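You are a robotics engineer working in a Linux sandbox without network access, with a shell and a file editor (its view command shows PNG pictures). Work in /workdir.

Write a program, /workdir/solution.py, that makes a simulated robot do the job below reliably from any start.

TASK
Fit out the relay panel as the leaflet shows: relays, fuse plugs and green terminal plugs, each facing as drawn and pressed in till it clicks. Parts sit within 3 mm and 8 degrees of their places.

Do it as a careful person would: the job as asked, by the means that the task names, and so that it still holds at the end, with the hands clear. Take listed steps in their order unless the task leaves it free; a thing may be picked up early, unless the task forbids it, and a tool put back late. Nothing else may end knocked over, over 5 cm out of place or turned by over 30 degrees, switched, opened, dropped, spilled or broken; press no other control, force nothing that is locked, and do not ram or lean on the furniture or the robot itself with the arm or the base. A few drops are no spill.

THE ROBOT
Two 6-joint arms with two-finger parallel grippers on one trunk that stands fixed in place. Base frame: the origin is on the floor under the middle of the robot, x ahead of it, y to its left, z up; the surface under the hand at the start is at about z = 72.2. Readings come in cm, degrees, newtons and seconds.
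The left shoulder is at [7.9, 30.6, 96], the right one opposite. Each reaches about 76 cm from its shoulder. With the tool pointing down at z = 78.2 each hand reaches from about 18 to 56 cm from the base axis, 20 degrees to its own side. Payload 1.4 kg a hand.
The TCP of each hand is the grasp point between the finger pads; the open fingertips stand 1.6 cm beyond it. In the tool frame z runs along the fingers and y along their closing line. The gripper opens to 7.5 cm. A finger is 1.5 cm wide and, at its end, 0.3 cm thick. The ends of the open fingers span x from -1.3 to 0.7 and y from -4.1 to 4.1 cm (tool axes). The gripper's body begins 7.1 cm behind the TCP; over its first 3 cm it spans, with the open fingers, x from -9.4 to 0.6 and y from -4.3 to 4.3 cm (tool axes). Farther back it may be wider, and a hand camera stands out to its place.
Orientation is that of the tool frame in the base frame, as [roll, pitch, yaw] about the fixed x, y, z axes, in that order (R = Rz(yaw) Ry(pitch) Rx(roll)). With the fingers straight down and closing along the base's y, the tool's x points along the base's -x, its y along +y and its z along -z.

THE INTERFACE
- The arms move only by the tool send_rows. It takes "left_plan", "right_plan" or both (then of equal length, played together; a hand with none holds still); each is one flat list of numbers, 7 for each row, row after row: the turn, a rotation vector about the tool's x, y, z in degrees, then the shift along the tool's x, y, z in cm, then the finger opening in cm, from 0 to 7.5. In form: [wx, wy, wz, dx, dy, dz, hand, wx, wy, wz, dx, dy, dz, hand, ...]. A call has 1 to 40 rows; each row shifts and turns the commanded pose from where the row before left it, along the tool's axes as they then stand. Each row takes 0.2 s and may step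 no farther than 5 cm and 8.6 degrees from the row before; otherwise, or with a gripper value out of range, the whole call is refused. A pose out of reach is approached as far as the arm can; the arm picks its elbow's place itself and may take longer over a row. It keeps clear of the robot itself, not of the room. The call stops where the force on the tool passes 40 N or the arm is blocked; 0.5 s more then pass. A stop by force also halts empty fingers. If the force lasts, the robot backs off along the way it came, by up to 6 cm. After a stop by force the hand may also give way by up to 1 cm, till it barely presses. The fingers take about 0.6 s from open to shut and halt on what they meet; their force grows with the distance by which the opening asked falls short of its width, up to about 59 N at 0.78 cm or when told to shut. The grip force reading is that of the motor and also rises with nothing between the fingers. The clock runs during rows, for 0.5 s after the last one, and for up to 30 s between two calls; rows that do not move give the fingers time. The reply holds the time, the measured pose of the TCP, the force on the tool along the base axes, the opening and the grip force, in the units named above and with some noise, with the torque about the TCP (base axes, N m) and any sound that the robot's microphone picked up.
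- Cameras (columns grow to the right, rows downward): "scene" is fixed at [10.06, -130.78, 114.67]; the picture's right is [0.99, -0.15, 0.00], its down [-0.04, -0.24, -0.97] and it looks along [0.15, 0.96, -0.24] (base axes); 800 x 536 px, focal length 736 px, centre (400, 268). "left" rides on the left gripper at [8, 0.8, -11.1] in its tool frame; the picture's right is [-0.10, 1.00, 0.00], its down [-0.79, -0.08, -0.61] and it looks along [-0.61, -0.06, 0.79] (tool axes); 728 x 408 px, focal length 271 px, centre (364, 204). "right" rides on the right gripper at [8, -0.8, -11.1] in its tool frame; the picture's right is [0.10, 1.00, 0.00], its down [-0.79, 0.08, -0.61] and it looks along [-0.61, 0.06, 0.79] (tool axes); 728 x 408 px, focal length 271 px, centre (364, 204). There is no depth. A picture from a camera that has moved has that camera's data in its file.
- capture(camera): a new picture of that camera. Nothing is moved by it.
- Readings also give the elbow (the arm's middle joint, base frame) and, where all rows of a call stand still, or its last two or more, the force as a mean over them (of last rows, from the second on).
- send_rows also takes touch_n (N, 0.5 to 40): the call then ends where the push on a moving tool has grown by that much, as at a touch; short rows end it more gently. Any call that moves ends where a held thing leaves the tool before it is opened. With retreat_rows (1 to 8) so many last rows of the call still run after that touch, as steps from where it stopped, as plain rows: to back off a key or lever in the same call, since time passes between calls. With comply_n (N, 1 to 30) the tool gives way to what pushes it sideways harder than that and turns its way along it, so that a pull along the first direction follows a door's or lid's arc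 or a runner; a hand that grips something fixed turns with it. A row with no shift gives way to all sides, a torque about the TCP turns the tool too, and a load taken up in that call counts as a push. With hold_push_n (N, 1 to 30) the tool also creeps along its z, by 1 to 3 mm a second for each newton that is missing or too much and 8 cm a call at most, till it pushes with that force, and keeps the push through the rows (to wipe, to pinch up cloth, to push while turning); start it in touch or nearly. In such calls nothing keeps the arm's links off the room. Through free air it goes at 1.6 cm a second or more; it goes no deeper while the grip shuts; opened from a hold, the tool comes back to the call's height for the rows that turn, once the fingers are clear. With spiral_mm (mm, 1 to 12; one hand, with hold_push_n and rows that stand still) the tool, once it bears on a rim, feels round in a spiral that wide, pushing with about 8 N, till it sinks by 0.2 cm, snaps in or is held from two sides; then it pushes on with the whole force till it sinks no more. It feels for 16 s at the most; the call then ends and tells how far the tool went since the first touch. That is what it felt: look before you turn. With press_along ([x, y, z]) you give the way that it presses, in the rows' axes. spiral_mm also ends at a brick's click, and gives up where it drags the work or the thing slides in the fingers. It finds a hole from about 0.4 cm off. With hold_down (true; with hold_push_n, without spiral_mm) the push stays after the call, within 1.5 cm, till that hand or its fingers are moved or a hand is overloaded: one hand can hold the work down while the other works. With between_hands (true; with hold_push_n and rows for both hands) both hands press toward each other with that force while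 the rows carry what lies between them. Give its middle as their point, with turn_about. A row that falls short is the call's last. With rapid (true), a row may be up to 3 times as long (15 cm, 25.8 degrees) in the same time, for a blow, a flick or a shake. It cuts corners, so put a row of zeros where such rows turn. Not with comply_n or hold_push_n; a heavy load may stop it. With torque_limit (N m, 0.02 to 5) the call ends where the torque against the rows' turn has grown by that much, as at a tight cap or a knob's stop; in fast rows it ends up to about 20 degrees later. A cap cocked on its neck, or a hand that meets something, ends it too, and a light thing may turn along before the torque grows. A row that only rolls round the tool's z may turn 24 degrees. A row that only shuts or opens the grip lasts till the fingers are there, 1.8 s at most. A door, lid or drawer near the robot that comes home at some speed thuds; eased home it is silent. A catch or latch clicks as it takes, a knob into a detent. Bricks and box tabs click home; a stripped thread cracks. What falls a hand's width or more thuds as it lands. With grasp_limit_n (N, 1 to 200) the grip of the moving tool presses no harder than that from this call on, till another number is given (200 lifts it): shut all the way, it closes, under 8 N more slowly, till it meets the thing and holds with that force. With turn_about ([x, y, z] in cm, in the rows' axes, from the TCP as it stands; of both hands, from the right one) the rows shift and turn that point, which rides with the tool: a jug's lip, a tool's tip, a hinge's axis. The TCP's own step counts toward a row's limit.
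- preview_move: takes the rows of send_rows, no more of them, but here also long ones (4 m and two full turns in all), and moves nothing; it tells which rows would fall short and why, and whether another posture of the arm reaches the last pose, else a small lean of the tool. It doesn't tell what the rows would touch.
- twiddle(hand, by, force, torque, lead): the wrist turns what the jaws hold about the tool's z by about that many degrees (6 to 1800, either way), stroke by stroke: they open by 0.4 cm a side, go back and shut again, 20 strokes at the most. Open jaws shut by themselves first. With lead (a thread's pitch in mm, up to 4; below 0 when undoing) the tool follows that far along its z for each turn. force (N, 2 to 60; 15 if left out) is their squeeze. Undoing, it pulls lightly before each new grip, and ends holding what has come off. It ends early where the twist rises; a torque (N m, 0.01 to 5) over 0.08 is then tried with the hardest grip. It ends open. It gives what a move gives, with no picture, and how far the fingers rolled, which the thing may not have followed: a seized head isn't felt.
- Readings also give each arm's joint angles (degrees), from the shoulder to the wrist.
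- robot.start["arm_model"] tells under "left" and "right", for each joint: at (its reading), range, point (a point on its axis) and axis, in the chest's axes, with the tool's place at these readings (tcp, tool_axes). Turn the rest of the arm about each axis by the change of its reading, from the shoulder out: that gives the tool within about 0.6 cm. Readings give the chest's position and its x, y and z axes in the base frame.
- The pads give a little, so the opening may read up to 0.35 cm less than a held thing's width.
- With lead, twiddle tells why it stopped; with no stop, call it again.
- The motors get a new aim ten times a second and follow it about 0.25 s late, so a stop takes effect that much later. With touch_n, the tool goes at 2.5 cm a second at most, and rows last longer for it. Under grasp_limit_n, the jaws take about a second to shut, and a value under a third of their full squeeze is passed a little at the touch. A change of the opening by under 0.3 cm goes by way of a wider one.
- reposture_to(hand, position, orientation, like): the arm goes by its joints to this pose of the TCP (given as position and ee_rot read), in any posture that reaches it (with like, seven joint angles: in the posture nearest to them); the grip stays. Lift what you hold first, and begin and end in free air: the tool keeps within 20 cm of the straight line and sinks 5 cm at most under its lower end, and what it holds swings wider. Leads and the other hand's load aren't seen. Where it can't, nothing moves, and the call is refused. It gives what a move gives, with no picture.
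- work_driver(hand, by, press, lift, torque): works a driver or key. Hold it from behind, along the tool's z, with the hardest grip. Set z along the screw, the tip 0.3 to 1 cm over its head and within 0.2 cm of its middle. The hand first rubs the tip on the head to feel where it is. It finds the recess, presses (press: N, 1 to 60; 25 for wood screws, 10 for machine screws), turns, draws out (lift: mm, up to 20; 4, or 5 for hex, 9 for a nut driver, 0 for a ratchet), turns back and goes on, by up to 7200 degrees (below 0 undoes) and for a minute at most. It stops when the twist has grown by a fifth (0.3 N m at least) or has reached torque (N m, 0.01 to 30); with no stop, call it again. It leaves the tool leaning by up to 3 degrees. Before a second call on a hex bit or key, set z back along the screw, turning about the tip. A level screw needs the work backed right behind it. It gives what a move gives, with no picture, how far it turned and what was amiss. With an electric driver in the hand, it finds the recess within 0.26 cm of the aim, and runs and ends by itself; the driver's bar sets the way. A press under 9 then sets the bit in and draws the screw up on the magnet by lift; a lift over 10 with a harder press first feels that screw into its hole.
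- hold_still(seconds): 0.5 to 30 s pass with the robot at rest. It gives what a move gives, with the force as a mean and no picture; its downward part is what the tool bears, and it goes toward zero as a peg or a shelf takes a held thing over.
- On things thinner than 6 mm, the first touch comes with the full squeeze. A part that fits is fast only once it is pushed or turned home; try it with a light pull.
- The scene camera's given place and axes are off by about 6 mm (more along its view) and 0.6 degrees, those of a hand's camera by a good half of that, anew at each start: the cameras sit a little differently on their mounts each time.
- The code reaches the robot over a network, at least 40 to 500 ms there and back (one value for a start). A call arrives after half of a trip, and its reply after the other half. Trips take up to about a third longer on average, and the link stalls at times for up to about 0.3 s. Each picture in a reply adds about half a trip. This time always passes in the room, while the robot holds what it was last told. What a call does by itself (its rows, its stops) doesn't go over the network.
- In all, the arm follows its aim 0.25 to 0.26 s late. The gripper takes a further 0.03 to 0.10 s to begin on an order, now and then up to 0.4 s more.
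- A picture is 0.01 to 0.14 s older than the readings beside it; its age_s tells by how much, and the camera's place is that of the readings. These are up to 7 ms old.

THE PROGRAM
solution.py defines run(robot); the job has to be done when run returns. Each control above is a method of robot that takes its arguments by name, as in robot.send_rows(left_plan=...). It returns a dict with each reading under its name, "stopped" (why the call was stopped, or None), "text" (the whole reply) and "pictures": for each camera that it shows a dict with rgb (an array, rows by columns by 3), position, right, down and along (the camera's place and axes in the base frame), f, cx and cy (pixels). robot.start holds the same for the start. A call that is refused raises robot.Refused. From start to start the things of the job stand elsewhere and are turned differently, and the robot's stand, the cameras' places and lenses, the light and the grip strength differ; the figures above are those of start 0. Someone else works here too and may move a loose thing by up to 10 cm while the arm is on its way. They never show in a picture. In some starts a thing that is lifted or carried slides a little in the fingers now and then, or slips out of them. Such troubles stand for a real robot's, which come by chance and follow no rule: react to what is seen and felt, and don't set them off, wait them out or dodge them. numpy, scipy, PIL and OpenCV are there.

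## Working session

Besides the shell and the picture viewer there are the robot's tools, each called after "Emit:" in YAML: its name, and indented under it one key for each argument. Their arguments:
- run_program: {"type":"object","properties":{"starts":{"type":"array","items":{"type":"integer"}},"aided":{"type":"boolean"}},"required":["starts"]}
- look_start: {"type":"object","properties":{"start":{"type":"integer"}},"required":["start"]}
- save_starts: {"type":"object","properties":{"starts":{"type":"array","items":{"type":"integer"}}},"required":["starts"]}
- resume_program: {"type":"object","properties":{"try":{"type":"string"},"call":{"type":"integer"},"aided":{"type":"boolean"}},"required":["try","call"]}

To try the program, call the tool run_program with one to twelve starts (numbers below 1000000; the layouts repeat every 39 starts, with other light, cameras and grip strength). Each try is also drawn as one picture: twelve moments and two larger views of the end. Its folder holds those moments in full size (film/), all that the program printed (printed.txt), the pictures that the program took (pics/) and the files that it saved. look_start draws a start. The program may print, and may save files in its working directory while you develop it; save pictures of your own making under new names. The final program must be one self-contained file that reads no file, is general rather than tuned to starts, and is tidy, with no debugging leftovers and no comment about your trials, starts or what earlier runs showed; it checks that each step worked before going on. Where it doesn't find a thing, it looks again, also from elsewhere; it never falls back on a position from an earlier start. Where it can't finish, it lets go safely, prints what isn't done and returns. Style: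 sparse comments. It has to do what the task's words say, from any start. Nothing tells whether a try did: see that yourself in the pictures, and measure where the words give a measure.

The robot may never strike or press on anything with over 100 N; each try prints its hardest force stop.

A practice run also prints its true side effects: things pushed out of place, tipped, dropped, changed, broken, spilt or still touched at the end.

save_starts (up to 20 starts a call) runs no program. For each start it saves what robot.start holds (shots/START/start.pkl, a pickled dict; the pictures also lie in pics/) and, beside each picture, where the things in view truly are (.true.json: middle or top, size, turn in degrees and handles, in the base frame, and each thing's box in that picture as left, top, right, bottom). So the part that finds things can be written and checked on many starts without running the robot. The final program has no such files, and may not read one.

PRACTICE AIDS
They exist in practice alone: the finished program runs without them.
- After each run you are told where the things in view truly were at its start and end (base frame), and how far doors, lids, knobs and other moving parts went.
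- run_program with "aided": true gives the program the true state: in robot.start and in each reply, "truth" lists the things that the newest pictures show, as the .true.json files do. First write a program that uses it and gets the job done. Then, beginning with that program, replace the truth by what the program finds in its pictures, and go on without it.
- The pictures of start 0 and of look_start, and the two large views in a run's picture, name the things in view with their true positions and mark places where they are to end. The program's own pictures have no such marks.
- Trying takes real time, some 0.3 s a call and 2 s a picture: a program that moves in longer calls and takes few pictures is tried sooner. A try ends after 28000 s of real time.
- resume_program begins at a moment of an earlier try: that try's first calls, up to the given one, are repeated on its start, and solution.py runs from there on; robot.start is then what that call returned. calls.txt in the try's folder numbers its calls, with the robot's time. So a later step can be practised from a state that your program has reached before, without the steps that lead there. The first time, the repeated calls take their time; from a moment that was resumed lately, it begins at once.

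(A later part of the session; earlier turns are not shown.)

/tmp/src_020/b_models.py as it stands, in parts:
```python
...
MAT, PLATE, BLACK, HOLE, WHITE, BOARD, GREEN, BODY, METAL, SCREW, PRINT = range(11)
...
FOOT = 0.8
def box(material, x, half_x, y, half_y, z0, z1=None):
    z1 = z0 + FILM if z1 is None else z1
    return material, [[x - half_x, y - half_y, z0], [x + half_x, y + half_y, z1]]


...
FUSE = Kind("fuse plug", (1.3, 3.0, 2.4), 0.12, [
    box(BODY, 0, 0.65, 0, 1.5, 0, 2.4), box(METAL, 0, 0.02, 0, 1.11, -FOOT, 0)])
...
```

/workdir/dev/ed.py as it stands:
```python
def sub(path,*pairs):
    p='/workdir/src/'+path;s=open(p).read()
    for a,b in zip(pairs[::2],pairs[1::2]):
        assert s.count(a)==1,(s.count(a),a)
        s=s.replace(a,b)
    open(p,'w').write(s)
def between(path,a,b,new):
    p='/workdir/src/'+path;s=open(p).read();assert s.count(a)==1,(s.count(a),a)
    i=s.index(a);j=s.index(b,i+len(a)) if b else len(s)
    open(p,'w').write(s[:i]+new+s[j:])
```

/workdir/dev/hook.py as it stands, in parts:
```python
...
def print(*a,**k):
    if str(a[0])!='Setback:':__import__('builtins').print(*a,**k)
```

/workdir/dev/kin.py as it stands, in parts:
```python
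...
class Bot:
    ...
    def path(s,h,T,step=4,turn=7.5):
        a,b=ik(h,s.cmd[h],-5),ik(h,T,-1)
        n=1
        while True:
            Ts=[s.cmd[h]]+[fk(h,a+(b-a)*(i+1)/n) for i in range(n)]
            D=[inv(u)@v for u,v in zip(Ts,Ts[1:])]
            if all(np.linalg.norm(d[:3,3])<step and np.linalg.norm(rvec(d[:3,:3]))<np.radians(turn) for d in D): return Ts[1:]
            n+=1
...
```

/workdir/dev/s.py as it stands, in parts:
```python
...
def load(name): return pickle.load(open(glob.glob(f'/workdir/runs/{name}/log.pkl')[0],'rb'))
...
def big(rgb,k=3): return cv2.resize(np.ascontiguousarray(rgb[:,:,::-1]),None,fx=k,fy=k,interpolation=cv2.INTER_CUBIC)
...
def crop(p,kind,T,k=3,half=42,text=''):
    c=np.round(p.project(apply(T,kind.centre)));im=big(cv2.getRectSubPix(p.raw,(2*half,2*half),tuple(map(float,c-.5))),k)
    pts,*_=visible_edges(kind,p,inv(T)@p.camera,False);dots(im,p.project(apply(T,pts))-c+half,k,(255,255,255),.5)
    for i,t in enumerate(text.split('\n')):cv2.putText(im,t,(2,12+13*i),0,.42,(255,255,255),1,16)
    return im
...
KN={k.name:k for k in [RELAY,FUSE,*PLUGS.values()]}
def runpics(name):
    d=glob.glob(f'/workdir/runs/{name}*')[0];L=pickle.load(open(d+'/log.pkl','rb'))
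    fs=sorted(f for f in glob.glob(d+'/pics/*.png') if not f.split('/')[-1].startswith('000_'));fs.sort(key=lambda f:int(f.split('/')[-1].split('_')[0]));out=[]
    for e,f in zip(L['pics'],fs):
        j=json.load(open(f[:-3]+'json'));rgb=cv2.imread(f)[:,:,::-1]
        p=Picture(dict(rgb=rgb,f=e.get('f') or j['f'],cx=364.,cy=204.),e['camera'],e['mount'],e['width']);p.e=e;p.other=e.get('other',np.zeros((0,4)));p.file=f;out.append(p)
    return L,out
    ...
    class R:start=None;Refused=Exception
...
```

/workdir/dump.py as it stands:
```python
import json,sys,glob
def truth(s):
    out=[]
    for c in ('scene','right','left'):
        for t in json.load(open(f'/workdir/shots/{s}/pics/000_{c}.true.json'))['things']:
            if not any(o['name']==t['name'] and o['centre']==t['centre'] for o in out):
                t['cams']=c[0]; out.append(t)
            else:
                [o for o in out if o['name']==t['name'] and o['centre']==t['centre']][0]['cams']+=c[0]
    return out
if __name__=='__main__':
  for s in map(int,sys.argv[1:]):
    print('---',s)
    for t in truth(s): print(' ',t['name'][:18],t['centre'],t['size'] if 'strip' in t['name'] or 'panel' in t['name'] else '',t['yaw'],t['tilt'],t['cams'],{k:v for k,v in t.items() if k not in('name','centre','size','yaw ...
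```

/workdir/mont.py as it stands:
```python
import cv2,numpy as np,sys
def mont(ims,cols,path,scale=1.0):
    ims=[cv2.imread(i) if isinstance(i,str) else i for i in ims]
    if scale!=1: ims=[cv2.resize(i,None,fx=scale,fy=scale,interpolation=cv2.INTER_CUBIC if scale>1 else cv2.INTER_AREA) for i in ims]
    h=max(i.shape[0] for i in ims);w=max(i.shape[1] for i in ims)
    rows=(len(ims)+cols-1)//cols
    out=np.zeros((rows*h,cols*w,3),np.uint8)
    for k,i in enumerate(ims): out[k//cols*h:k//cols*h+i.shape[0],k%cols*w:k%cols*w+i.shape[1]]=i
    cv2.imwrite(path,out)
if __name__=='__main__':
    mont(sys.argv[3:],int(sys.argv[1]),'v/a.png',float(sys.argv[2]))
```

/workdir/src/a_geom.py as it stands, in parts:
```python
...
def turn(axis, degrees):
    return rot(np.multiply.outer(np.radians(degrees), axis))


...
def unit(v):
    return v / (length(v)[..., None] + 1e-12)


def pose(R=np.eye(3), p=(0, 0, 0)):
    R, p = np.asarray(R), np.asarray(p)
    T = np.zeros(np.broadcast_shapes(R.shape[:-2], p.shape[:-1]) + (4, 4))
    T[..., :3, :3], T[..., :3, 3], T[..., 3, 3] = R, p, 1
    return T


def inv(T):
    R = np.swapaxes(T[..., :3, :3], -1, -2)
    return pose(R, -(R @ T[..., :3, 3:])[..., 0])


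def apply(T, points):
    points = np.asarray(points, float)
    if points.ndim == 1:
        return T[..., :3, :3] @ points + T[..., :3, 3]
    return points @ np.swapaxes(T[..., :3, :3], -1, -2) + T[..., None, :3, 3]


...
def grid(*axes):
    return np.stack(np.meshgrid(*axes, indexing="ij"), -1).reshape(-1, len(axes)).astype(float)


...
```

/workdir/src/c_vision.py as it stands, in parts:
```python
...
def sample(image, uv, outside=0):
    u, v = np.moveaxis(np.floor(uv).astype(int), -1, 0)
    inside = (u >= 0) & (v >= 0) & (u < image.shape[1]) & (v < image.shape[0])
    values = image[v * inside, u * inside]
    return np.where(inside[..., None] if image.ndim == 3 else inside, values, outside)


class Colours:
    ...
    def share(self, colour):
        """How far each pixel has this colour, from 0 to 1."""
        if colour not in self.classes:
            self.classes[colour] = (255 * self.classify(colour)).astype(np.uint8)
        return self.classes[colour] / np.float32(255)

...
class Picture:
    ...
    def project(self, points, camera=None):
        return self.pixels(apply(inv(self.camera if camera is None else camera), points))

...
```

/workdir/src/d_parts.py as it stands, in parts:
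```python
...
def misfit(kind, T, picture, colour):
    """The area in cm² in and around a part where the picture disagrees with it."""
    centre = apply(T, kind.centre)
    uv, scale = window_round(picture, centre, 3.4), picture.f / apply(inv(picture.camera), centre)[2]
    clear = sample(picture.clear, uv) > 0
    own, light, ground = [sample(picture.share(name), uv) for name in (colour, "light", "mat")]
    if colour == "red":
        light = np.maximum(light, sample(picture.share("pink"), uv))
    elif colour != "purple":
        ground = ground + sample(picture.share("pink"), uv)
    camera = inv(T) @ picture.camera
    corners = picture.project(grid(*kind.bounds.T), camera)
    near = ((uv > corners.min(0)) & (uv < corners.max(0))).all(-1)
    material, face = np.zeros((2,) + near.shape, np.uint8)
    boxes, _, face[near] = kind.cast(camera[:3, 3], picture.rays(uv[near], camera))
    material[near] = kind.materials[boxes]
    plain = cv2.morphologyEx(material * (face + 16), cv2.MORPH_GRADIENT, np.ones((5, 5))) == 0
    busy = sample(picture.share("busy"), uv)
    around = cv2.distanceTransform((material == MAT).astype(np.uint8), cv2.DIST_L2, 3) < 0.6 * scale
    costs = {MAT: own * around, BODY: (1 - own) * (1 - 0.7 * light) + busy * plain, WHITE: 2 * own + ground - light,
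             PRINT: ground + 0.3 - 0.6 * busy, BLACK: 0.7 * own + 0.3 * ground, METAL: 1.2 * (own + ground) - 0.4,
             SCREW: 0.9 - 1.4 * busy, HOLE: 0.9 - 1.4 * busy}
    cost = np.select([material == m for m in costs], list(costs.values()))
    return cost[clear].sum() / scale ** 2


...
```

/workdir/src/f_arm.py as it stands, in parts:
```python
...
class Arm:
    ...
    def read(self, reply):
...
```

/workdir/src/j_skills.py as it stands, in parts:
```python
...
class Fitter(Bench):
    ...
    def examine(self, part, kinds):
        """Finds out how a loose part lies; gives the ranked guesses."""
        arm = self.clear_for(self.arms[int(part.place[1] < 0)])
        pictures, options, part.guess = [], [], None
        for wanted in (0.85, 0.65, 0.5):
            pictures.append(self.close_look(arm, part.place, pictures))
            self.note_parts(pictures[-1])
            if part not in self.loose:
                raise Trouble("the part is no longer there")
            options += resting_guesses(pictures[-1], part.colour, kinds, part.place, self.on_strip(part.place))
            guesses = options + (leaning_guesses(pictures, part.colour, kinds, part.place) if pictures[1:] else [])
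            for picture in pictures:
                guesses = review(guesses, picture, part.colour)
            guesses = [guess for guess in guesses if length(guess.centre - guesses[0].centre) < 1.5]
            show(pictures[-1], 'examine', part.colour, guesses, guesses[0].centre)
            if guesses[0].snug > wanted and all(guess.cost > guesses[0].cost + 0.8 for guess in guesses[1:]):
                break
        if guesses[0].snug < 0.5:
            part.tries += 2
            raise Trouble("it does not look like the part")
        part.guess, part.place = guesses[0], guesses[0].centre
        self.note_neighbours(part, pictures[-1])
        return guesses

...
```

View /workdir/v/a.png

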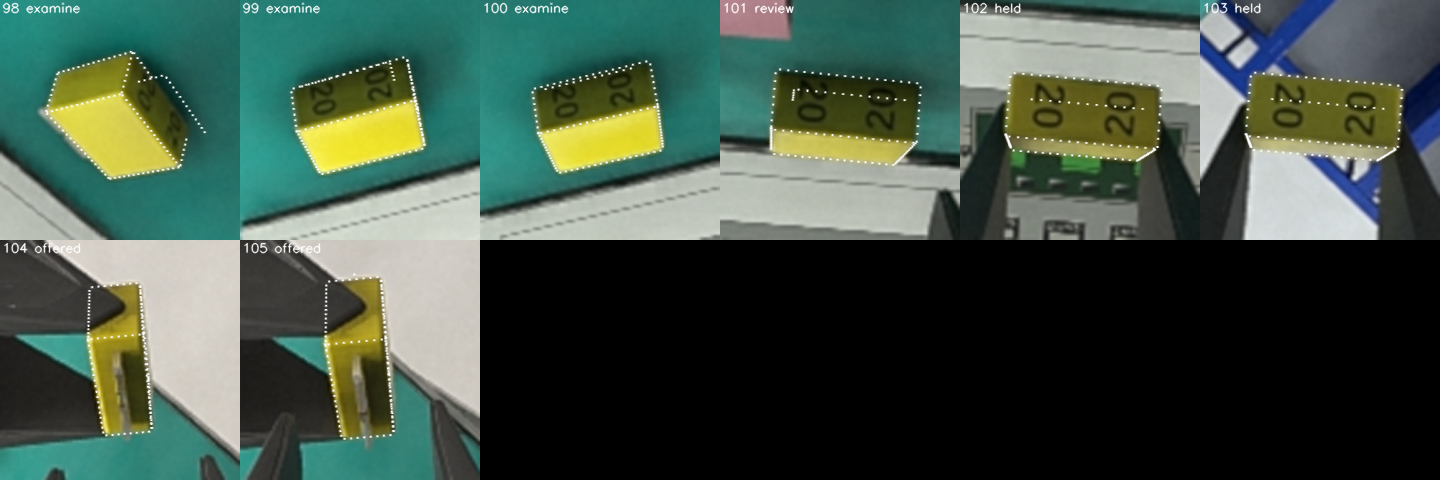

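```bash
cd /workdir && sed -n 52,105p src/b_models.py; grep -h -B1 " pick \(left\|right\)" runs/02[1-7]_*/say.txt | grep examine | python3 -c "
import sys,re,collections
d=collections.defaultdict(list)
for l in sys.stdin:
    m=re.findall(r\"\('(.{5})', (\d), (-?[\d.]+)\)\",l);c=l.split()[4]
    d[c].append(round(float(m[1][2])-float(m[0][2]),1) if len(m)>1 else 99)
for c,v in d.items():print(c,len(v),sorted(v)[:14])
"
```

```text
    def __init__(self, name, size, rounding, details):
        self.name, self.size, self.rounding = name, np.array(size), rounding
        self.centre = Z * size[2] / 2
        self.bounds = np.array([[-size[0] / 2, -size[1] / 2, -FOOT], [size[0] / 2, size[1] / 2, size[2]]])
        super().__init__(details, 0.16)

    def as_seen(self, which, eye):
        """Edge points, moved to where the rounded body shows its outline or its crease."""
        points, directions = self.points[which], self.directions[which]
        outward = np.sign(points - self.boxes[0].mean(0)) * (1 - directions)
        across = unit(np.cross(directions, points - eye))
        across *= np.sign((across * outward).sum(1))[:, None]
        normals = np.where((across * outward).min(1)[:, None] > -0.1, across, unit(outward))
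        return points + self.rounding * (normals - outward) * (self.owners[which] == 0)[:, None]


def plug_kind(ways):
    half = ways * 0.254
    poles = (np.arange(ways) - (ways - 1) / 2) * 0.508
    return Kind(f"{ways} way plug", (2 * half, 1.6, 1.8), 0.08, [
        box(BODY, 0, half, 0, 0.8, 0, 1.8), box(BODY, 0, half - 0.057, 0.29, 0.31, -0.78, 0),
        *[box(SCREW, x, 0.17, -0.22, 0.17, 1.84) for x in poles],
        *[box(HOLE, x, 0.14, -0.8, FILM, 0.5, 0.79) for x in poles]])


RELAY = Kind("relay", (2.2, 2.8, 3.5), 0.15, [
    box(BODY, 0, 1.1, 0, 1.4, 0.3, 3.5), box(BLACK, 0, 1.08, 0, 1.38, 0.02, 0.3),
    box(WHITE, 0, 0.61, -0.86, 0.31, 3.52), box(PRINT, 0, 0.92, 0.5, 0.4, 3.5), box(PRINT, 0, 0.9, -1.4, FILM, 1.1, 2.9),
    box(METAL, 0, 0.7, -0.7, 0.02, -FOOT, 0.02), box(METAL, 0, 0.5, 0.7, 0.02, -FOOT, 0.02)])
FUSE = Kind("fuse plug", (1.3, 3.0, 2.4), 0.12, [
    box(BODY, 0, 0.65, 0, 1.5, 0, 2.4), box(METAL, 0, 0.02, 0, 1.11, -FOOT, 0)])
PLUGS = {ways: plug_kind(ways) for ways in (3, 4, 5)}
KINDS = {"orange": [RELAY], "blue": [RELAY], "purple": [RELAY], "red": [FUSE], "yellow": [FUSE],
         "green": list(PLUGS.values())}


def panel_shape():
    boxes = [box(PLATE, 0, 12.5, 0, 8.5, 0.63, 0.78),
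             box(PLATE, 4, 6.7, -4.2, 2.9, 1.73, 2.38), box(BOARD, 4, 6.5, -4.2, 2.7, 2.38, 2.5)]
    for x in (-9, -4.5, 0, 4.5, 9):
        boxes += [box(BLACK, x, 1.37, 4, 3.57, 1.6, 3), box(BLACK, x, 1.4, 4, 1.7, 3, 4),
                  box(WHITE, x, 1.02, 1.735, 0.375, 3),
                  box(HOLE, x, 1.05, 3.3, 0.22, 4), box(HOLE, x, 0.7, 4.7, 0.22, 4)]
    for x in (-9.2, -5.4):
        boxes += [box(PLATE, x, 0.87, -4.2, 3.17, 1.6, 2.7), box(PLATE, x, 0.9, -4.2, 1.8, 2.7, 3.7),
                  box(BLACK, x, 0.12, -4.2, 1.15, 3.7)]
    for x, ways in ((-0.6, 3), (3.7, 5), (8.3, 4)):
        boxes += [box(GREEN, x, ways * 0.254 + 0.2, -4.2, 0.61, 2.5, 3.62),
                  box(GREEN, x, ways * 0.254, -3.42, 0.08, 3.62, 4)]
    return Shape(boxes, 0.45)


PANEL = panel_shape()
orange 58 [0.9, 1.0, 1.8, 2.1, 2.3, 3.0, 3.2, 3.2, 3.3, 3.4, 3.5, 3.5, 3.5, 3.5]
purple 47 [1.5, 1.8, 1.9, 2.8, 2.8, 2.9, 2.9, 3.1, 3.2, 3.2, 3.3, 3.3, 3.4, 3.4]
yellow 35 [0.9, 1.1, 1.2, 1.5, 1.6, 1.6, 1.6, 1.7, 1.7, 1.8, 1.8, 1.8, 1.8, 1.9]
red 31 [0.5, 0.8, 1.0, 1.1, 1.2, 1.3, 1.3, 1.3, 1.4, 1.4, 1.4, 1.5, 1.6, 1.6]
green 102 [0.8, 0.9, 0.9, 0.9, 0.9, 0.9, 1.0, 1.0, 1.0, 1.0, 1.0, 1.1, 1.1, 1.1]
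blue 53 [2.5, 3.0, 3.3, 3.5, 3.5, 3.6, 3.7, 3.8, 3.9, 3.9, 4.0, 4.1, 4.1, 4.1]
```

```bash
cd /workdir && ls dev | tr '\n' ' '; ls runs | tr '\n' ' '; export OPENBLAS_NUM_THREADS=1; cat > /tmp/a.py <<'E'
exec(open('/workdir/dev/s.py').read())
# mean texture of the fuse's top face
acc={}
for run in sorted(glob.glob('runs/02[47]_*')):
    if run.endswith('69'):continue
    L,P=runpics(run[5:])
    for p in P:
        if p.e.get('tag') in('examine','review','offered','held') and p.e['fit'][0]=='fuse plug':
            T=p.e['fit'][1];eye=apply(inv(T),p.camera[:3,3])
            if unit(eye-2.4*Z)[2]>.6:
                g=grid(np.arange(-1,1,.02),np.arange(-1.8,1.8,.02),(2.4,)).reshape(100,180,3)
                uv=(p.project(apply(T,g))-.5).astype(np.float32)
                acc.setdefault(p.e['colour'],[]).append(cv2.remap(p.raw,uv,None,cv2.INTER_CUBIC))
ims=[]
for c,v in acc.items():
    ims+=[big(np.mean(v,0).astype(np.uint8),1.5)]+[big(x,1.5) for x in v[::len(v)//3][:3]]
mont(ims,4,'/workdir/v/a.png')
E
python3 /tmp/a.py
```

```text
al.py ba.py cal.py calls.py camp.pkl camp2.pkl close.py collect.py depth.py dims.py e1.py e2.py e3.py ed.py edg.py edge.py exp.py fake.py fits.py fk.sh held.py hook.py idt.py kerr.py kin.py lean.py lg.sh model.py orth.py pan.py s.py sfm.pkl sfm.py sol_017.py sol_021.py sol_024.py sol_027.py sum.py t1.py t2.py t3.py t4.py t5.py tid.py touch.py tr.py u.py views.pkl x1.py 003_start0 004_start0 005_start0 006_start1 006_start13 006_start2 006_start27 006_start33 006_start7 007_start9 008_start4 008_start9 009_start33 009_start9 010_start33 011_start0 012_start0 013_start0 014_start0 015_start0 016_start0 017_start0 018_start157 018_start204 018_start61 019_start105 019_start13 019_start150 019_start204 019_start236 020_start204 021_start40 021_start41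 021_start48 021_start52 021_start56 021_start66 022_start48 024_start144 024_start54 024_start63 024_start67 024_start79 024_start80 024_start91 024_start95 025_start79 026_start91 027_start100 027_start118 027_start53 027_start58 027_start69 027_start72 027_start74 027_start77 
```

View /workdir/v/a.png

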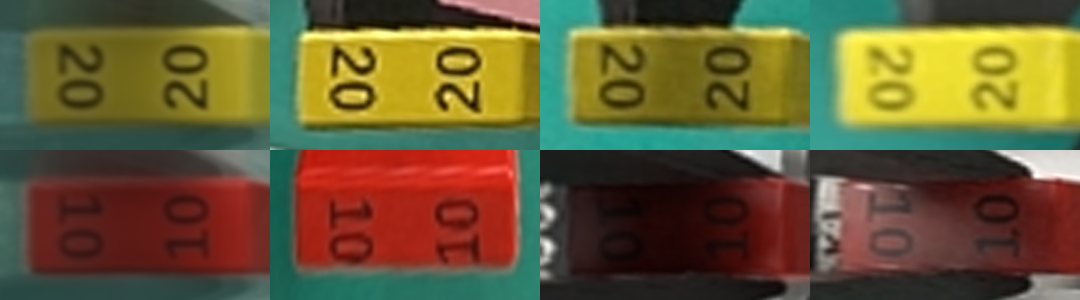

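```bash
cd /workdir && export OPENBLAS_NUM_THREADS=1; python3 - <<'E'
import sys;sys.path[:0]=['/workdir/dev']
from ed import *
sub('b_models.py','''    box(BODY, 0, 0.65, 0, 1.5, 0, 2.4), box(METAL, 0, 0.02, 0, 1.11, -FOOT, 0)])''','''    box(BODY, 0, 0.65, 0, 1.5, 0, 2.4), box(METAL, 0, 0.02, 0, 1.11, -FOOT, 0),
    box(PRINT, 0, 0.46, -0.71, 0.32, 2.4), box(PRINT, 0, 0.46, 0.71, 0.32, 2.4)])''')
E
cat > dev/flip.py <<'E'
exec(open('/workdir/dev/s.py').read())
out=[]
for run in sorted(glob.glob('runs/02[147]_*'))[int(sys.argv[1])::2]:
    L,P=runpics(run[5:])
    for i,p in enumerate(P):
        tag=p.e.get('tag')
        if tag in('examine','review','offered') or tag=='held' and P[i-1].e.get('tag')!='held':
            k,T=p.e['fit'];k=KN[k];c=p.e['colour']
            tw=[T@pose(R,k.centre-R@k.centre) for R in [np.eye(3),turn(X,180),turn(Y,180),turn(Z,180)]]
            m=np.array([misfit(k,t,p,c) for t in tw])
            out.append((run[5:],i,tag,k.name,m[1:]-m[0]))
pickle.dump(out,open(f'/tmp/o{sys.argv[1]}.pkl','wb'))
E
(python3 dev/flip.py 0 & python3 dev/flip.py 1; wait); cat > /tmp/b.py <<'E'
import pickle,numpy as np,collections
np.set_printoptions(precision=2,suppress=True)
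o=sum([pickle.load(open(f'/tmp/o{i}.pkl','rb')) for i in (0,1)],[])
d=collections.defaultdict(list)
for r,i,t,k,m in o:
    if r=='027_start69' and 98<=i<=107: print(i,t,m[:1]);continue
    d[k[-5:] if 'way' in k else k,t].append(m[:2].min() if 'fuse' in k else m.min())
for k,v in sorted(d.items()):print(k,len(v),np.percentile(v,[0,3,10,25,50,75]))
E
python3 /tmp/b.py
```

```text
98 examine [-0.94]
99 examine [-1.43]
100 examine [-1.59]
101 review [-1.82]
102 held [-1.81]
104 offered [0.55]
105 offered [0.59]
107 held [0.41]
(' plug', 'examine') 168 [0.09 0.25 0.33 0.47 0.82 1.08]
(' plug', 'held') 170 [-0.43  0.    0.2   0.38  0.7   1.01]
(' plug', 'offered') 123 [-0.24 -0.09  0.09  0.35  0.62  0.96]
(' plug', 'review') 102 [-0.51  0.    0.56  0.69  0.84  1.07]
('fuse plug', 'examine') 135 [-1.32 -0.89 -0.17  0.98  1.47  1.62]
('fuse plug', 'held') 116 [-0.64 -0.12  0.33  0.51  0.85  1.45]
('fuse plug', 'offered') 84 [0.31 0.79 0.98 1.16 1.32 1.5 ]
('fuse plug', 'review') 65 [-1.52 -1.47  0.57  0.93  1.36  1.48]
('relay', 'examine') 294 [-1.03  0.18  1.11  2.83  3.47  4.09]
('relay', 'held') 183 [-1.31 -0.08  0.28  0.87  1.78  2.26]
('relay', 'offered') 8 [0.04 0.2  0.6  0.92 2.1  2.65]
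('relay', 'review') 158 [-1.16 -0.1   1.14  1.93  2.86  3.59]
```

```bash
cd /workdir && export OPENBLAS_NUM_THREADS=1; cat > /tmp/c.py <<'E'
exec(open('/workdir/dev/s.py').read())
o=sum([pickle.load(open(f'/tmp/o{i}.pkl','rb')) for i in (0,1)],[])
ims=[];last=None
for r,i,t,k,m in sorted(o,key=lambda x:x[:2]):
    v=m[:2].min() if 'fuse' in k else m.min()
    if r=='027_start69' and 98<=i<=107:continue
    if v<-.15 and t in('examine','review'):
        if r!=last:L,P=runpics(r);last=r
        ims.append(crop(P[i],KN[k],P[i].e['fit'][1],2,44,f'{r[1:3]}.{r[9:]} {i} {t[:3]} {v:.1f}'))
print(len(ims));mont(ims[:32],8,'/workdir/v/a.png')
E
python3 /tmp/c.py
```

```text
27
```

View /workdir/v/a.png

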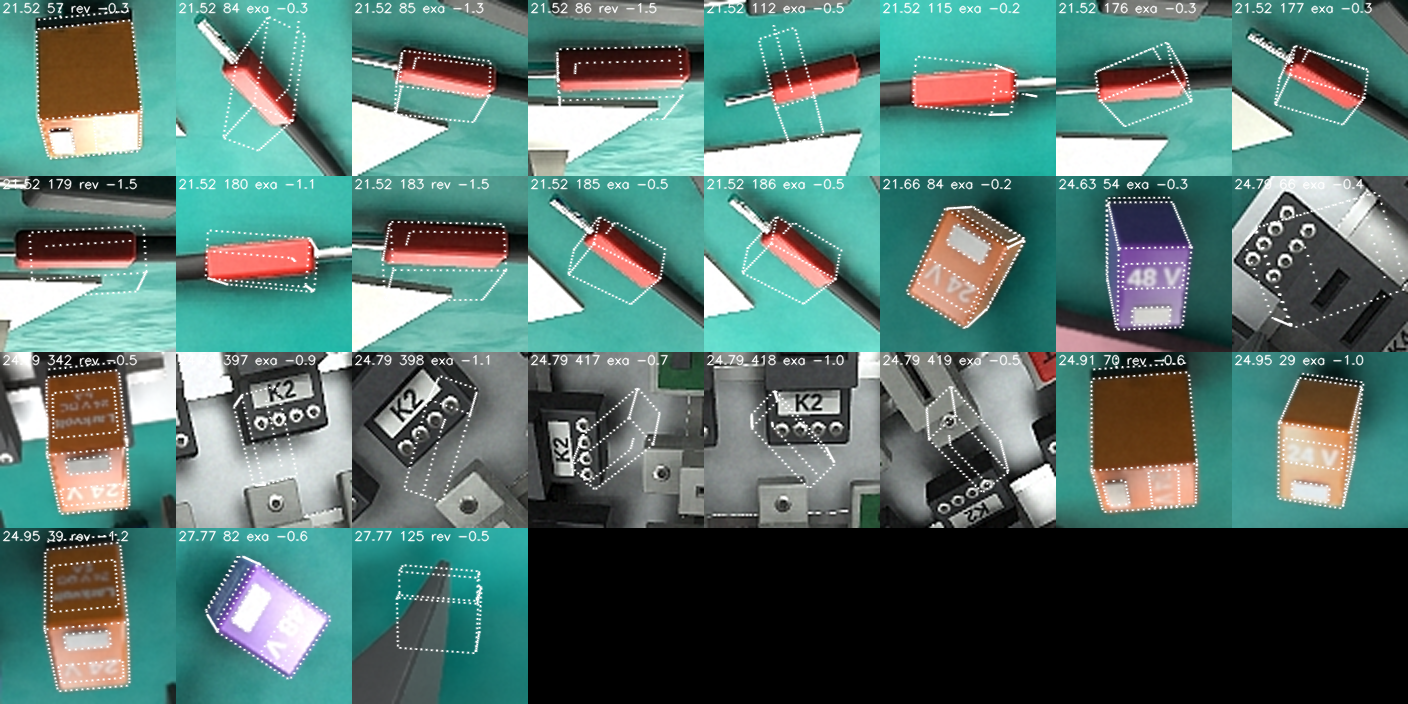

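```bash
cd /workdir && export OPENBLAS_NUM_THREADS=1; python3 - <<'E'
import sys;sys.path[:0]=['/workdir/dev']
from ed import *
sub('d_parts.py','''    busy = sample(picture.share("busy"), uv)
''','''    busy, dark = [sample(picture.share(name), uv) for name in ("busy", "dark")]
''','BLACK: 0.7 * own + 0.3 * ground, METAL','BLACK: 0.4 * own + 0.4 * (1 - dark), METAL')
E
sed -i 's/m\[1:\]-m\[0\]))/m[1:]-m[0],m[0],snugness(k,T,p,c),c))/' dev/flip.py; (python3 dev/flip.py 0 & python3 dev/flip.py 1; wait); cat > /tmp/b.py <<'E'
import pickle,numpy as np,collections
np.set_printoptions(precision=2,suppress=True,linewidth=200)
o=sum([pickle.load(open(f'/tmp/o{i}.pkl','rb')) for i in (0,1)],[])
d=collections.defaultdict(list);pr=[]
for r,i,t,k,m,m0,s,c in o:
    if r=='027_start69' and 98<=i<=107 or r=='024_start79' or t not in('examine','review'): continue
    if r=='021_start52' and c=='red': pr.append((m0,s));continue
    d[k[-5:] if 'way' in k else k].append((m[:2].min() if 'fuse' in k else m.min(),m0,s))
for k,v in sorted(d.items()):v=np.array(v);print(k,len(v),np.percentile(v[:,0],[0,1,3,10,50]),'misfit',np.percentile(v[:,1],[50,90,97,99,100]),'snug',np.percentile(v[:,2],[0,1,3,10,50]))
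print(np.array(pr).T)
E
python3 /tmp/b.py
```

```text
 plug 255 [-0.51 -0.01  0.2   0.34  0.84] misfit [0.56 1.01 1.51 2.07 2.92] snug [0.   0.44 0.63 0.72 0.85]
fuse plug 128 [0.37 0.48 0.54 0.85 1.43] misfit [0.7  1.49 2.14 2.51 2.68] snug [0.55 0.62 0.69 0.85 0.92]
relay 413 [-0.47  0.02  0.55  1.29  3.56] misfit [0.81 2.05 2.79 3.53 6.71] snug [0.33 0.68 0.7  0.79 0.9 ]
[[ 3.5   0.07  1.94  0.65  2.35  0.    6.92  6.9   5.96  4.5   5.44  6.39  8.03  2.88 -0.05  3.61 -0.09  2.1   1.37  2.98 -0.09  7.01  3.04  5.38  2.61  0.39  3.12  7.66  7.69  2.97  0.04  2.05
   0.25  2.42  0.13  3.03  0.3   3.15  0.01  1.81  1.34  3.29  0.05  1.72  0.23  2.75 -0.22  2.04  0.51  2.59  0.29  6.03  5.59  5.17  4.78  3.82  8.12  6.99  5.84  4.78  6.23  6.8 ]
 [ 0.56  0.95  0.58  0.92  0.62  0.91  0.42  0.22  0.55  0.53  0.51  0.31  0.32  0.59  0.92  0.53  0.94  0.64  0.89  0.6   0.91  0.39  0.41  0.29  0.56  0.93  0.4   0.39  0.34  0.46  0.93  0.59
   0.91  0.58  0.91  0.64  0.93  0.52  0.92  0.6   0.91  0.5   0.93  0.59  0.94  0.63  0.94  0.56  0.92  0.56  0.92  0.39  0.38  0.52  0.41  0.5   0.44  0.5   0.45  0.5   0.36  0.36]]
```

```bash
cd /workdir && python3 - <<'E'
import sys;sys.path[:0]=['/workdir/dev']
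from ed import *
sub('j_skills.py','''        pictures, options, part.guess = [], [], None
        for wanted in (0.85, 0.65, 0.5):''','''        pictures, options, snuggest, part.guess = [], [], 0, None
        for wanted in (0.85, 0.68, 0.5):''','''            if guesses[0].snug > wanted and''','''            snuggest = max(snuggest, guesses[0].snug)
            if guesses[0].snug > wanted and''','''        if guesses[0].snug < 0.5:
''','''        if guesses[0].snug < 0.5 or snuggest < 0.66 and guesses[0].kind is FUSE:
''')
E
grep -h TROUBLE runs/01[7-9]_*/say.txt runs/02*/say.txt | sed 's/.*TROUBLE //; s/ \(carry_on\|pick\|survey\|park\).*//' | cut -c1-60| sort | uniq -c | sort -rn | head -24; grep TROUBLE runs/01[7-9]_*/say.txt runs/02*/say.txt | grep -i -E "slip|fell|left|lost" | cut -c1-150; cat src/f_arm.py
```

```text
     82 no way to grasp it
     41 the panel is not seen
     32 no way on with this grasp
     14 the views of the panel disagree
     13 stopped in row 6 (right hand): the arm was blocked; the comm
     12 out of reach
     11 stopped in row 5 (left hand): the arm was blocked; the comma
      8 stopped in row 5 (right hand): the arm was blocked; the comm
      7 stopped in row 6 (left hand): the arm was blocked; the comma
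      7 it does not look like the part
      7 it does not lie as it seemed to
      4 the part is not over its seat
      4 the grasp missed
      4 stopped in row 6 (left hand): the arm was blocked (hand on s
      3 the part is no longer there
      2 stopped in row 3 (right hand): the force on the tool passed 
      2 no room to change hands
      2 it does not click in
      1 the part has slid
      1 the other hand missed the part
      1 stopped in row 6 (right hand): the force on the tool passed 
      1 stopped in row 4 (right hand): the force on the tool passed 
      1 out of reach green
runs/021_start40/say.txt:[29 c74 15] TROUBLE stopped in row 6 (left hand): the arm was blocked; the commanded pose is now the measured one carry_on pl
runs/021_start40/say.txt:[41 c127 21] TROUBLE stopped in row 6 (left hand): the arm was blocked; the commanded pose is now the measured one carry_on p
runs/024_start54/say.txt:[40 c114 34] TROUBLE stopped in row 6 (left hand): the arm was blocked; the commanded pose is now the measured one carry_on p
runs/024_start54/say.txt:[43 c123 37] TROUBLE stopped in row 6 (left hand): the arm was blocked; the commanded pose is now the measured one carry_on p
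runs/024_start54/say.txt:[51 c142 44] TROUBLE stopped in row 6 (left hand): the arm was blocked; the commanded pose is now the measured one carry_on p
runs/024_start79/say.txt:[36 c97 31] TROUBLE stopped in row 6 (left hand): the arm was blocked; the commanded pose is now the measured one carry_on pl
runs/024_start79/say.txt:[55 c147 51] TROUBLE stopped in row 6 (left hand): the arm was blocked; the commanded pose is now the measured one carry_on p
runs/024_start79/say.txt:[123 c358 120] TROUBLE stopped in row 5 (left hand): the arm was blocked; the commanded pose is now the measured one carry_on
runs/024_start79/say.txt:[128 c372 124] TROUBLE stopped in row 5 (left hand): the arm was blocked; the commanded pose is now the measured one carry_on
runs/024_start79/say.txt:[133 c386 128] TROUBLE stopped in row 5 (left hand): the arm was blocked; the commanded pose is now the measured one carry_on
runs/024_start79/say.txt:[143 c419 142] TROUBLE stopped in row 5 (left hand): the arm was blocked; the commanded pose is now the measured one carry_on
runs/024_start79/say.txt:[147 c431 145] TROUBLE stopped in row 5 (left hand): the arm was blocked; the commanded pose is now the measured one carry_on
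runs/024_start79/say.txt:[151 c443 149] TROUBLE stopped in row 5 (left hand): the arm was blocked; the commanded pose is now the measured one carry_on
runs/024_start79/say.txt:[161 c477 164] TROUBLE stopped in row 5 (left hand): the arm was blocked; the commanded pose is now the measured one carry_on
runs/024_start79/say.txt:[168 c495 170] TROUBLE stopped in row 5 (left hand): the arm was blocked; the commanded pose is now the measured one carry_on
runs/024_start79/say.txt:[173 c509 175] TROUBLE stopped in row 5 (left hand): the arm was blocked; the commanded pose is now the measured one carry_on
runs/024_start79/say.txt:[201 c593 201] TROUBLE stopped in row 6 (left hand): the arm was blocked (hand on something outside); the commanded pose is n
runs/024_start79/say.txt:[213 c623 209] TROUBLE stopped in row 6 (left hand): the arm was blocked (hand on something outside); the commanded pose is n
runs/024_start79/say.txt:[229 c661 221] TROUBLE stopped in row 6 (left hand): the arm was blocked (hand on something outside); the commanded pose is n
runs/024_start79/say.txt:[327 c928 292] TROUBLE stopped in row 6 (left hand): the arm was blocked (hand on something outside); the commanded pose is n
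runs/024_start79/say.txt:[377 c1073 343] TROUBLE stopped in row 5 (left hand): the arm was blocked; the commanded pose is now the measured one carry_o
runs/024_start79/say.txt:[386 c1095 347] TROUBLE stopped in row 5 (left hand): the arm was blocked; the commanded pose is now the measured one carry_o
# ---------------------------------------------------------------- driving an arm

class Trouble(Exception):
    """A step did not work; the caller looks again and tries anew."""


SPRINGS = np.array([80, 80, 80, 10, 10, 10])  # N m per radian that a joint is off its command
RUN_UP = np.radians([0.7, 1, 1.3, 1.5, 1.3, 1.3])


def friction(q):
    """How far each joint trails its command."""
    load = np.abs(gravity_torque(q))
    return np.radians([0.22, 0.2, 0.2, 0.6, 0.63, 0.6] + load * [0, 0.12, 0.1, 0.15, 0.15, 0])


def beyond_scatter(miss):
    """The share of a miss that is likely to come again."""
    return miss * (0.45 + 0.55 * min(length(miss) / 0.8, 1))


class Arm:
    def __init__(self, robot, name):
        self.robot, self.name, self.side = robot, name, SIDES[name]
        self.model = ArmModel(np.round(robot.start["chest position"], 1) + (6, 30 * self.side, 0))
        self.mount = nominal_mount(self.side)
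        self.q, self.slack = np.zeros(6), np.zeros(6)
        self.read(robot.start)
        self.aim, self.grip = self.q.copy(), min(self.opening, 7.5)
        self.rest = pose(turn(Z, 15 * self.side) @ DOWN, (27, 41 * self.side, TABLE + 25))
        self.held, self.lost, self.heard, self.pair = None, None, "", [self]

    @property
    def clicked(self):
        return "snap" in self.heard or "click" in self.heard

    @property
    def tool(self):
        return self.model.tool(self.q, self.slack)

    def imagined(self, T, grip):
        twin = copy(self)
        twin.q, twin.slack, twin.grip, twin.held = self.model.joints(T), 0, grip, None
        return twin

    def read(self, reply):
        R = Rotation.from_euler("xyz", reply[self.name + "_ee_rot"], degrees=True).as_matrix()
        q = inverse(pose(R, np.array(reply[self.name + "_position"]) - self.model.shoulder))
        a = reply[self.name + "_joint angles"]
        coarse = np.radians([-self.side * a[0], a[1], a[3] - 90, a[4], self.side * (a[5] - 90), -self.side * a[6]])
        if not np.abs(q - coarse).max() < 0.03:
            q = coarse
        self.slack = np.clip(self.slack + np.degrees(q - self.q) / 0.25, -1, 1)
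        self.q, self.opening = q, reply[self.name + "_width"]
        self.force = np.array(reply.get(self.name + "_mean force", reply[self.name + "_force"]))

    def rows(self, aims):
        """Plan rows that lead the command through these joint angles."""
        rows = []
        for a, b in zip([self.aim, *aims], aims):
            for count in range(1, 200):
                T = forward(np.linspace(a, b, count + 1))
                steps = twist_between(T[:-1], T[1:])
                if length(steps[:, 3:]).max() < 4.5 and length(steps[:, :3]).max() < 0.145:
                    break
            rows += [[*np.degrees(step[:3]), *step[3:], self.grip] for step in steps]
        return np.array(rows)

    def take(self, reply):
        self.heard += str(reply.get("heard", ""))
        for arm in self.pair:
            arm.read(reply)

    def send(self, aims, still=0):
        """Plays the command through these joint angles."""
        if not np.isfinite(aims).all():
            raise Trouble("out of reach")
        rows = self.rows([*aims, *[aims[-1]] * still])
        self.aim = np.array(aims[-1])
        for k in range(0, len(rows), 40):
            reply = self.robot.send_rows(**{self.name + "_plan": rows[k:k + 40].ravel().tolist()})
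            self.take(reply)
            problem = reply["stopped"] or "out of reach" in reply["text"] and "out of reach"
            if problem:
                say('STOP', {k: v for k, v in reply.items() if not k.startswith(('left_', 'right_', 'chest', 'text', 'pic'))})
                self.repose(self.q)
            for arm in self.pair:
                if arm.held and arm.opening < 0.45:
                    arm.held, arm.lost, problem = None, arm.held, "the part slipped out"
            if problem:
                raise Trouble(problem)

    def follow(self, path, still=1):
        """Leads the joints through these angles, commanding as far ahead as their friction needs."""
        aims, last, lag = [], self.q, self.aim - self.q
        for q in path:
            moving = np.abs(q - last) > 1e-4
            lag = np.where(moving, np.sign(q - last) * friction(q), lag)
            aims.append(np.clip(q + lag, LOWER - 0.02, UPPER + 0.02))
            last = q
        self.send(aims, still)

    def line(self, T, step=1.0):
        """Joint angles along the straight way to a tool pose."""
        start = self.tool
        twist = twist_between(start, T)
        count = int(max(length(twist[3:]) / step, length(twist[:3]) / 0.08)) + 1
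        poses = nudged(start, np.linspace(0, twist, count + 1))
        path = self.model.joints(poses, self.slack)
        if leeway(path[1:]).min() < -1:
            raise Trouble("out of reach")
        slack = np.clip(self.slack + np.degrees(path - path[0]) / 0.12, -1, 1)
        return self.model.joints(poses, slack)[1:]

    def touch(self, T, point):
        """Comes down to a pose and a little farther, so that a point on the tool rests on what is there."""
        self.approach(T, point, 1.5 * Z, [self.model.joints(shifted(T, -0.45 * Z)) - self.model.joints(T)])

    def press(self, point, most):
        """Presses a point on the tool down till something clicks. It eases off in the same call, or it would count as blocked."""
        links, rest = self.q + self.model.joint_error(self.q, self.slack), self.aim
        T = forward(links) @ pose(p=point)
        give = -T[2, :3] @ jacobian(links, T)[3:] / (100 * SPRINGS)
        for force in (14, most):
            if not self.clicked:
                shares = np.array([0.2, 0.4, 0.6, 0.8, 0.9, 1, 1, 1, 0.7, 0.4, 0.1])
                self.send(np.clip(rest + np.outer(force * shares, give), LOWER - 0.02, UPPER + 0.02))
                say('press', force, self.force, self.heard, apply(self.tool, point))
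        self.send([self.q], 1)

    def set_grip(self, width, rows=2):
        self.grip = float(np.clip(width, 0, 7.5))
        self.send([self.aim] * rows)

    def repose(self, q):
        """An absolute move, after which the command is known exactly."""
        T = shifted(forward(q), self.model.shoulder)
        angles = Rotation.from_matrix(T[:3, :3]).as_euler("xyz", degrees=True)
        try:
            self.take(self.robot.reposture_to(hand=self.name, position=T[:3, 3].tolist(), orientation=angles.tolist()))
            self.aim = q if np.abs(q - self.q).max() < 0.1 else self.q
        except self.robot.Refused:
            self.aim = self.q

    def go(self, T, step=1.0):
        self.follow(self.line(T, step))

    def approach(self, T, point, back, onward=()):
        """Draws a point on the tool back and comes at a pose, every joint moving enough not to stick."""
        q = self.model.joints(T)
        straight = self.model.joints(shifted(T, back)) - q
        if min(leeway(q), leeway(q + straight)) < 0:
            raise Trouble("out of reach")
        offsets = straight + np.random.default_rng(0).normal(size=(6000, 6)) * RUN_UP
        offsets = np.sign(offsets) * np.maximum(np.abs(offsets), RUN_UP)
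        twists = (offsets - straight) @ jacobian(q, forward(q) @ pose(p=point)).T
        offset = offsets[length(twists * (5, 5, 5, 1, 2, 0.5)).argmin()]
        q, lag = self.model.joints(T, -np.sign(offset)), np.sign(offset) * friction(q)
        aims = [q + offset + lag] * 3 + [q - lag + step for step in (offset, offset / 2, 0, *onward)]
        self.send(np.clip(aims, LOWER - 0.02, UPPER + 0.02), 1)

    def settle(self, T, point, back, tolerance, trim=np.zeros(3)):
        """Approaches a pose till a point on the tool is within tolerance (tool axes); gives the aim's correction."""
        for k in range(6):
            miss = apply(self.tool, point) - apply(T, point)
            if length(miss @ T[:3, :3] / tolerance) < 1 + 0.15 * k:
                break
            trim = trim - beyond_scatter(miss)
            self.approach(shifted(T, trim), point, back)
        return trim
```

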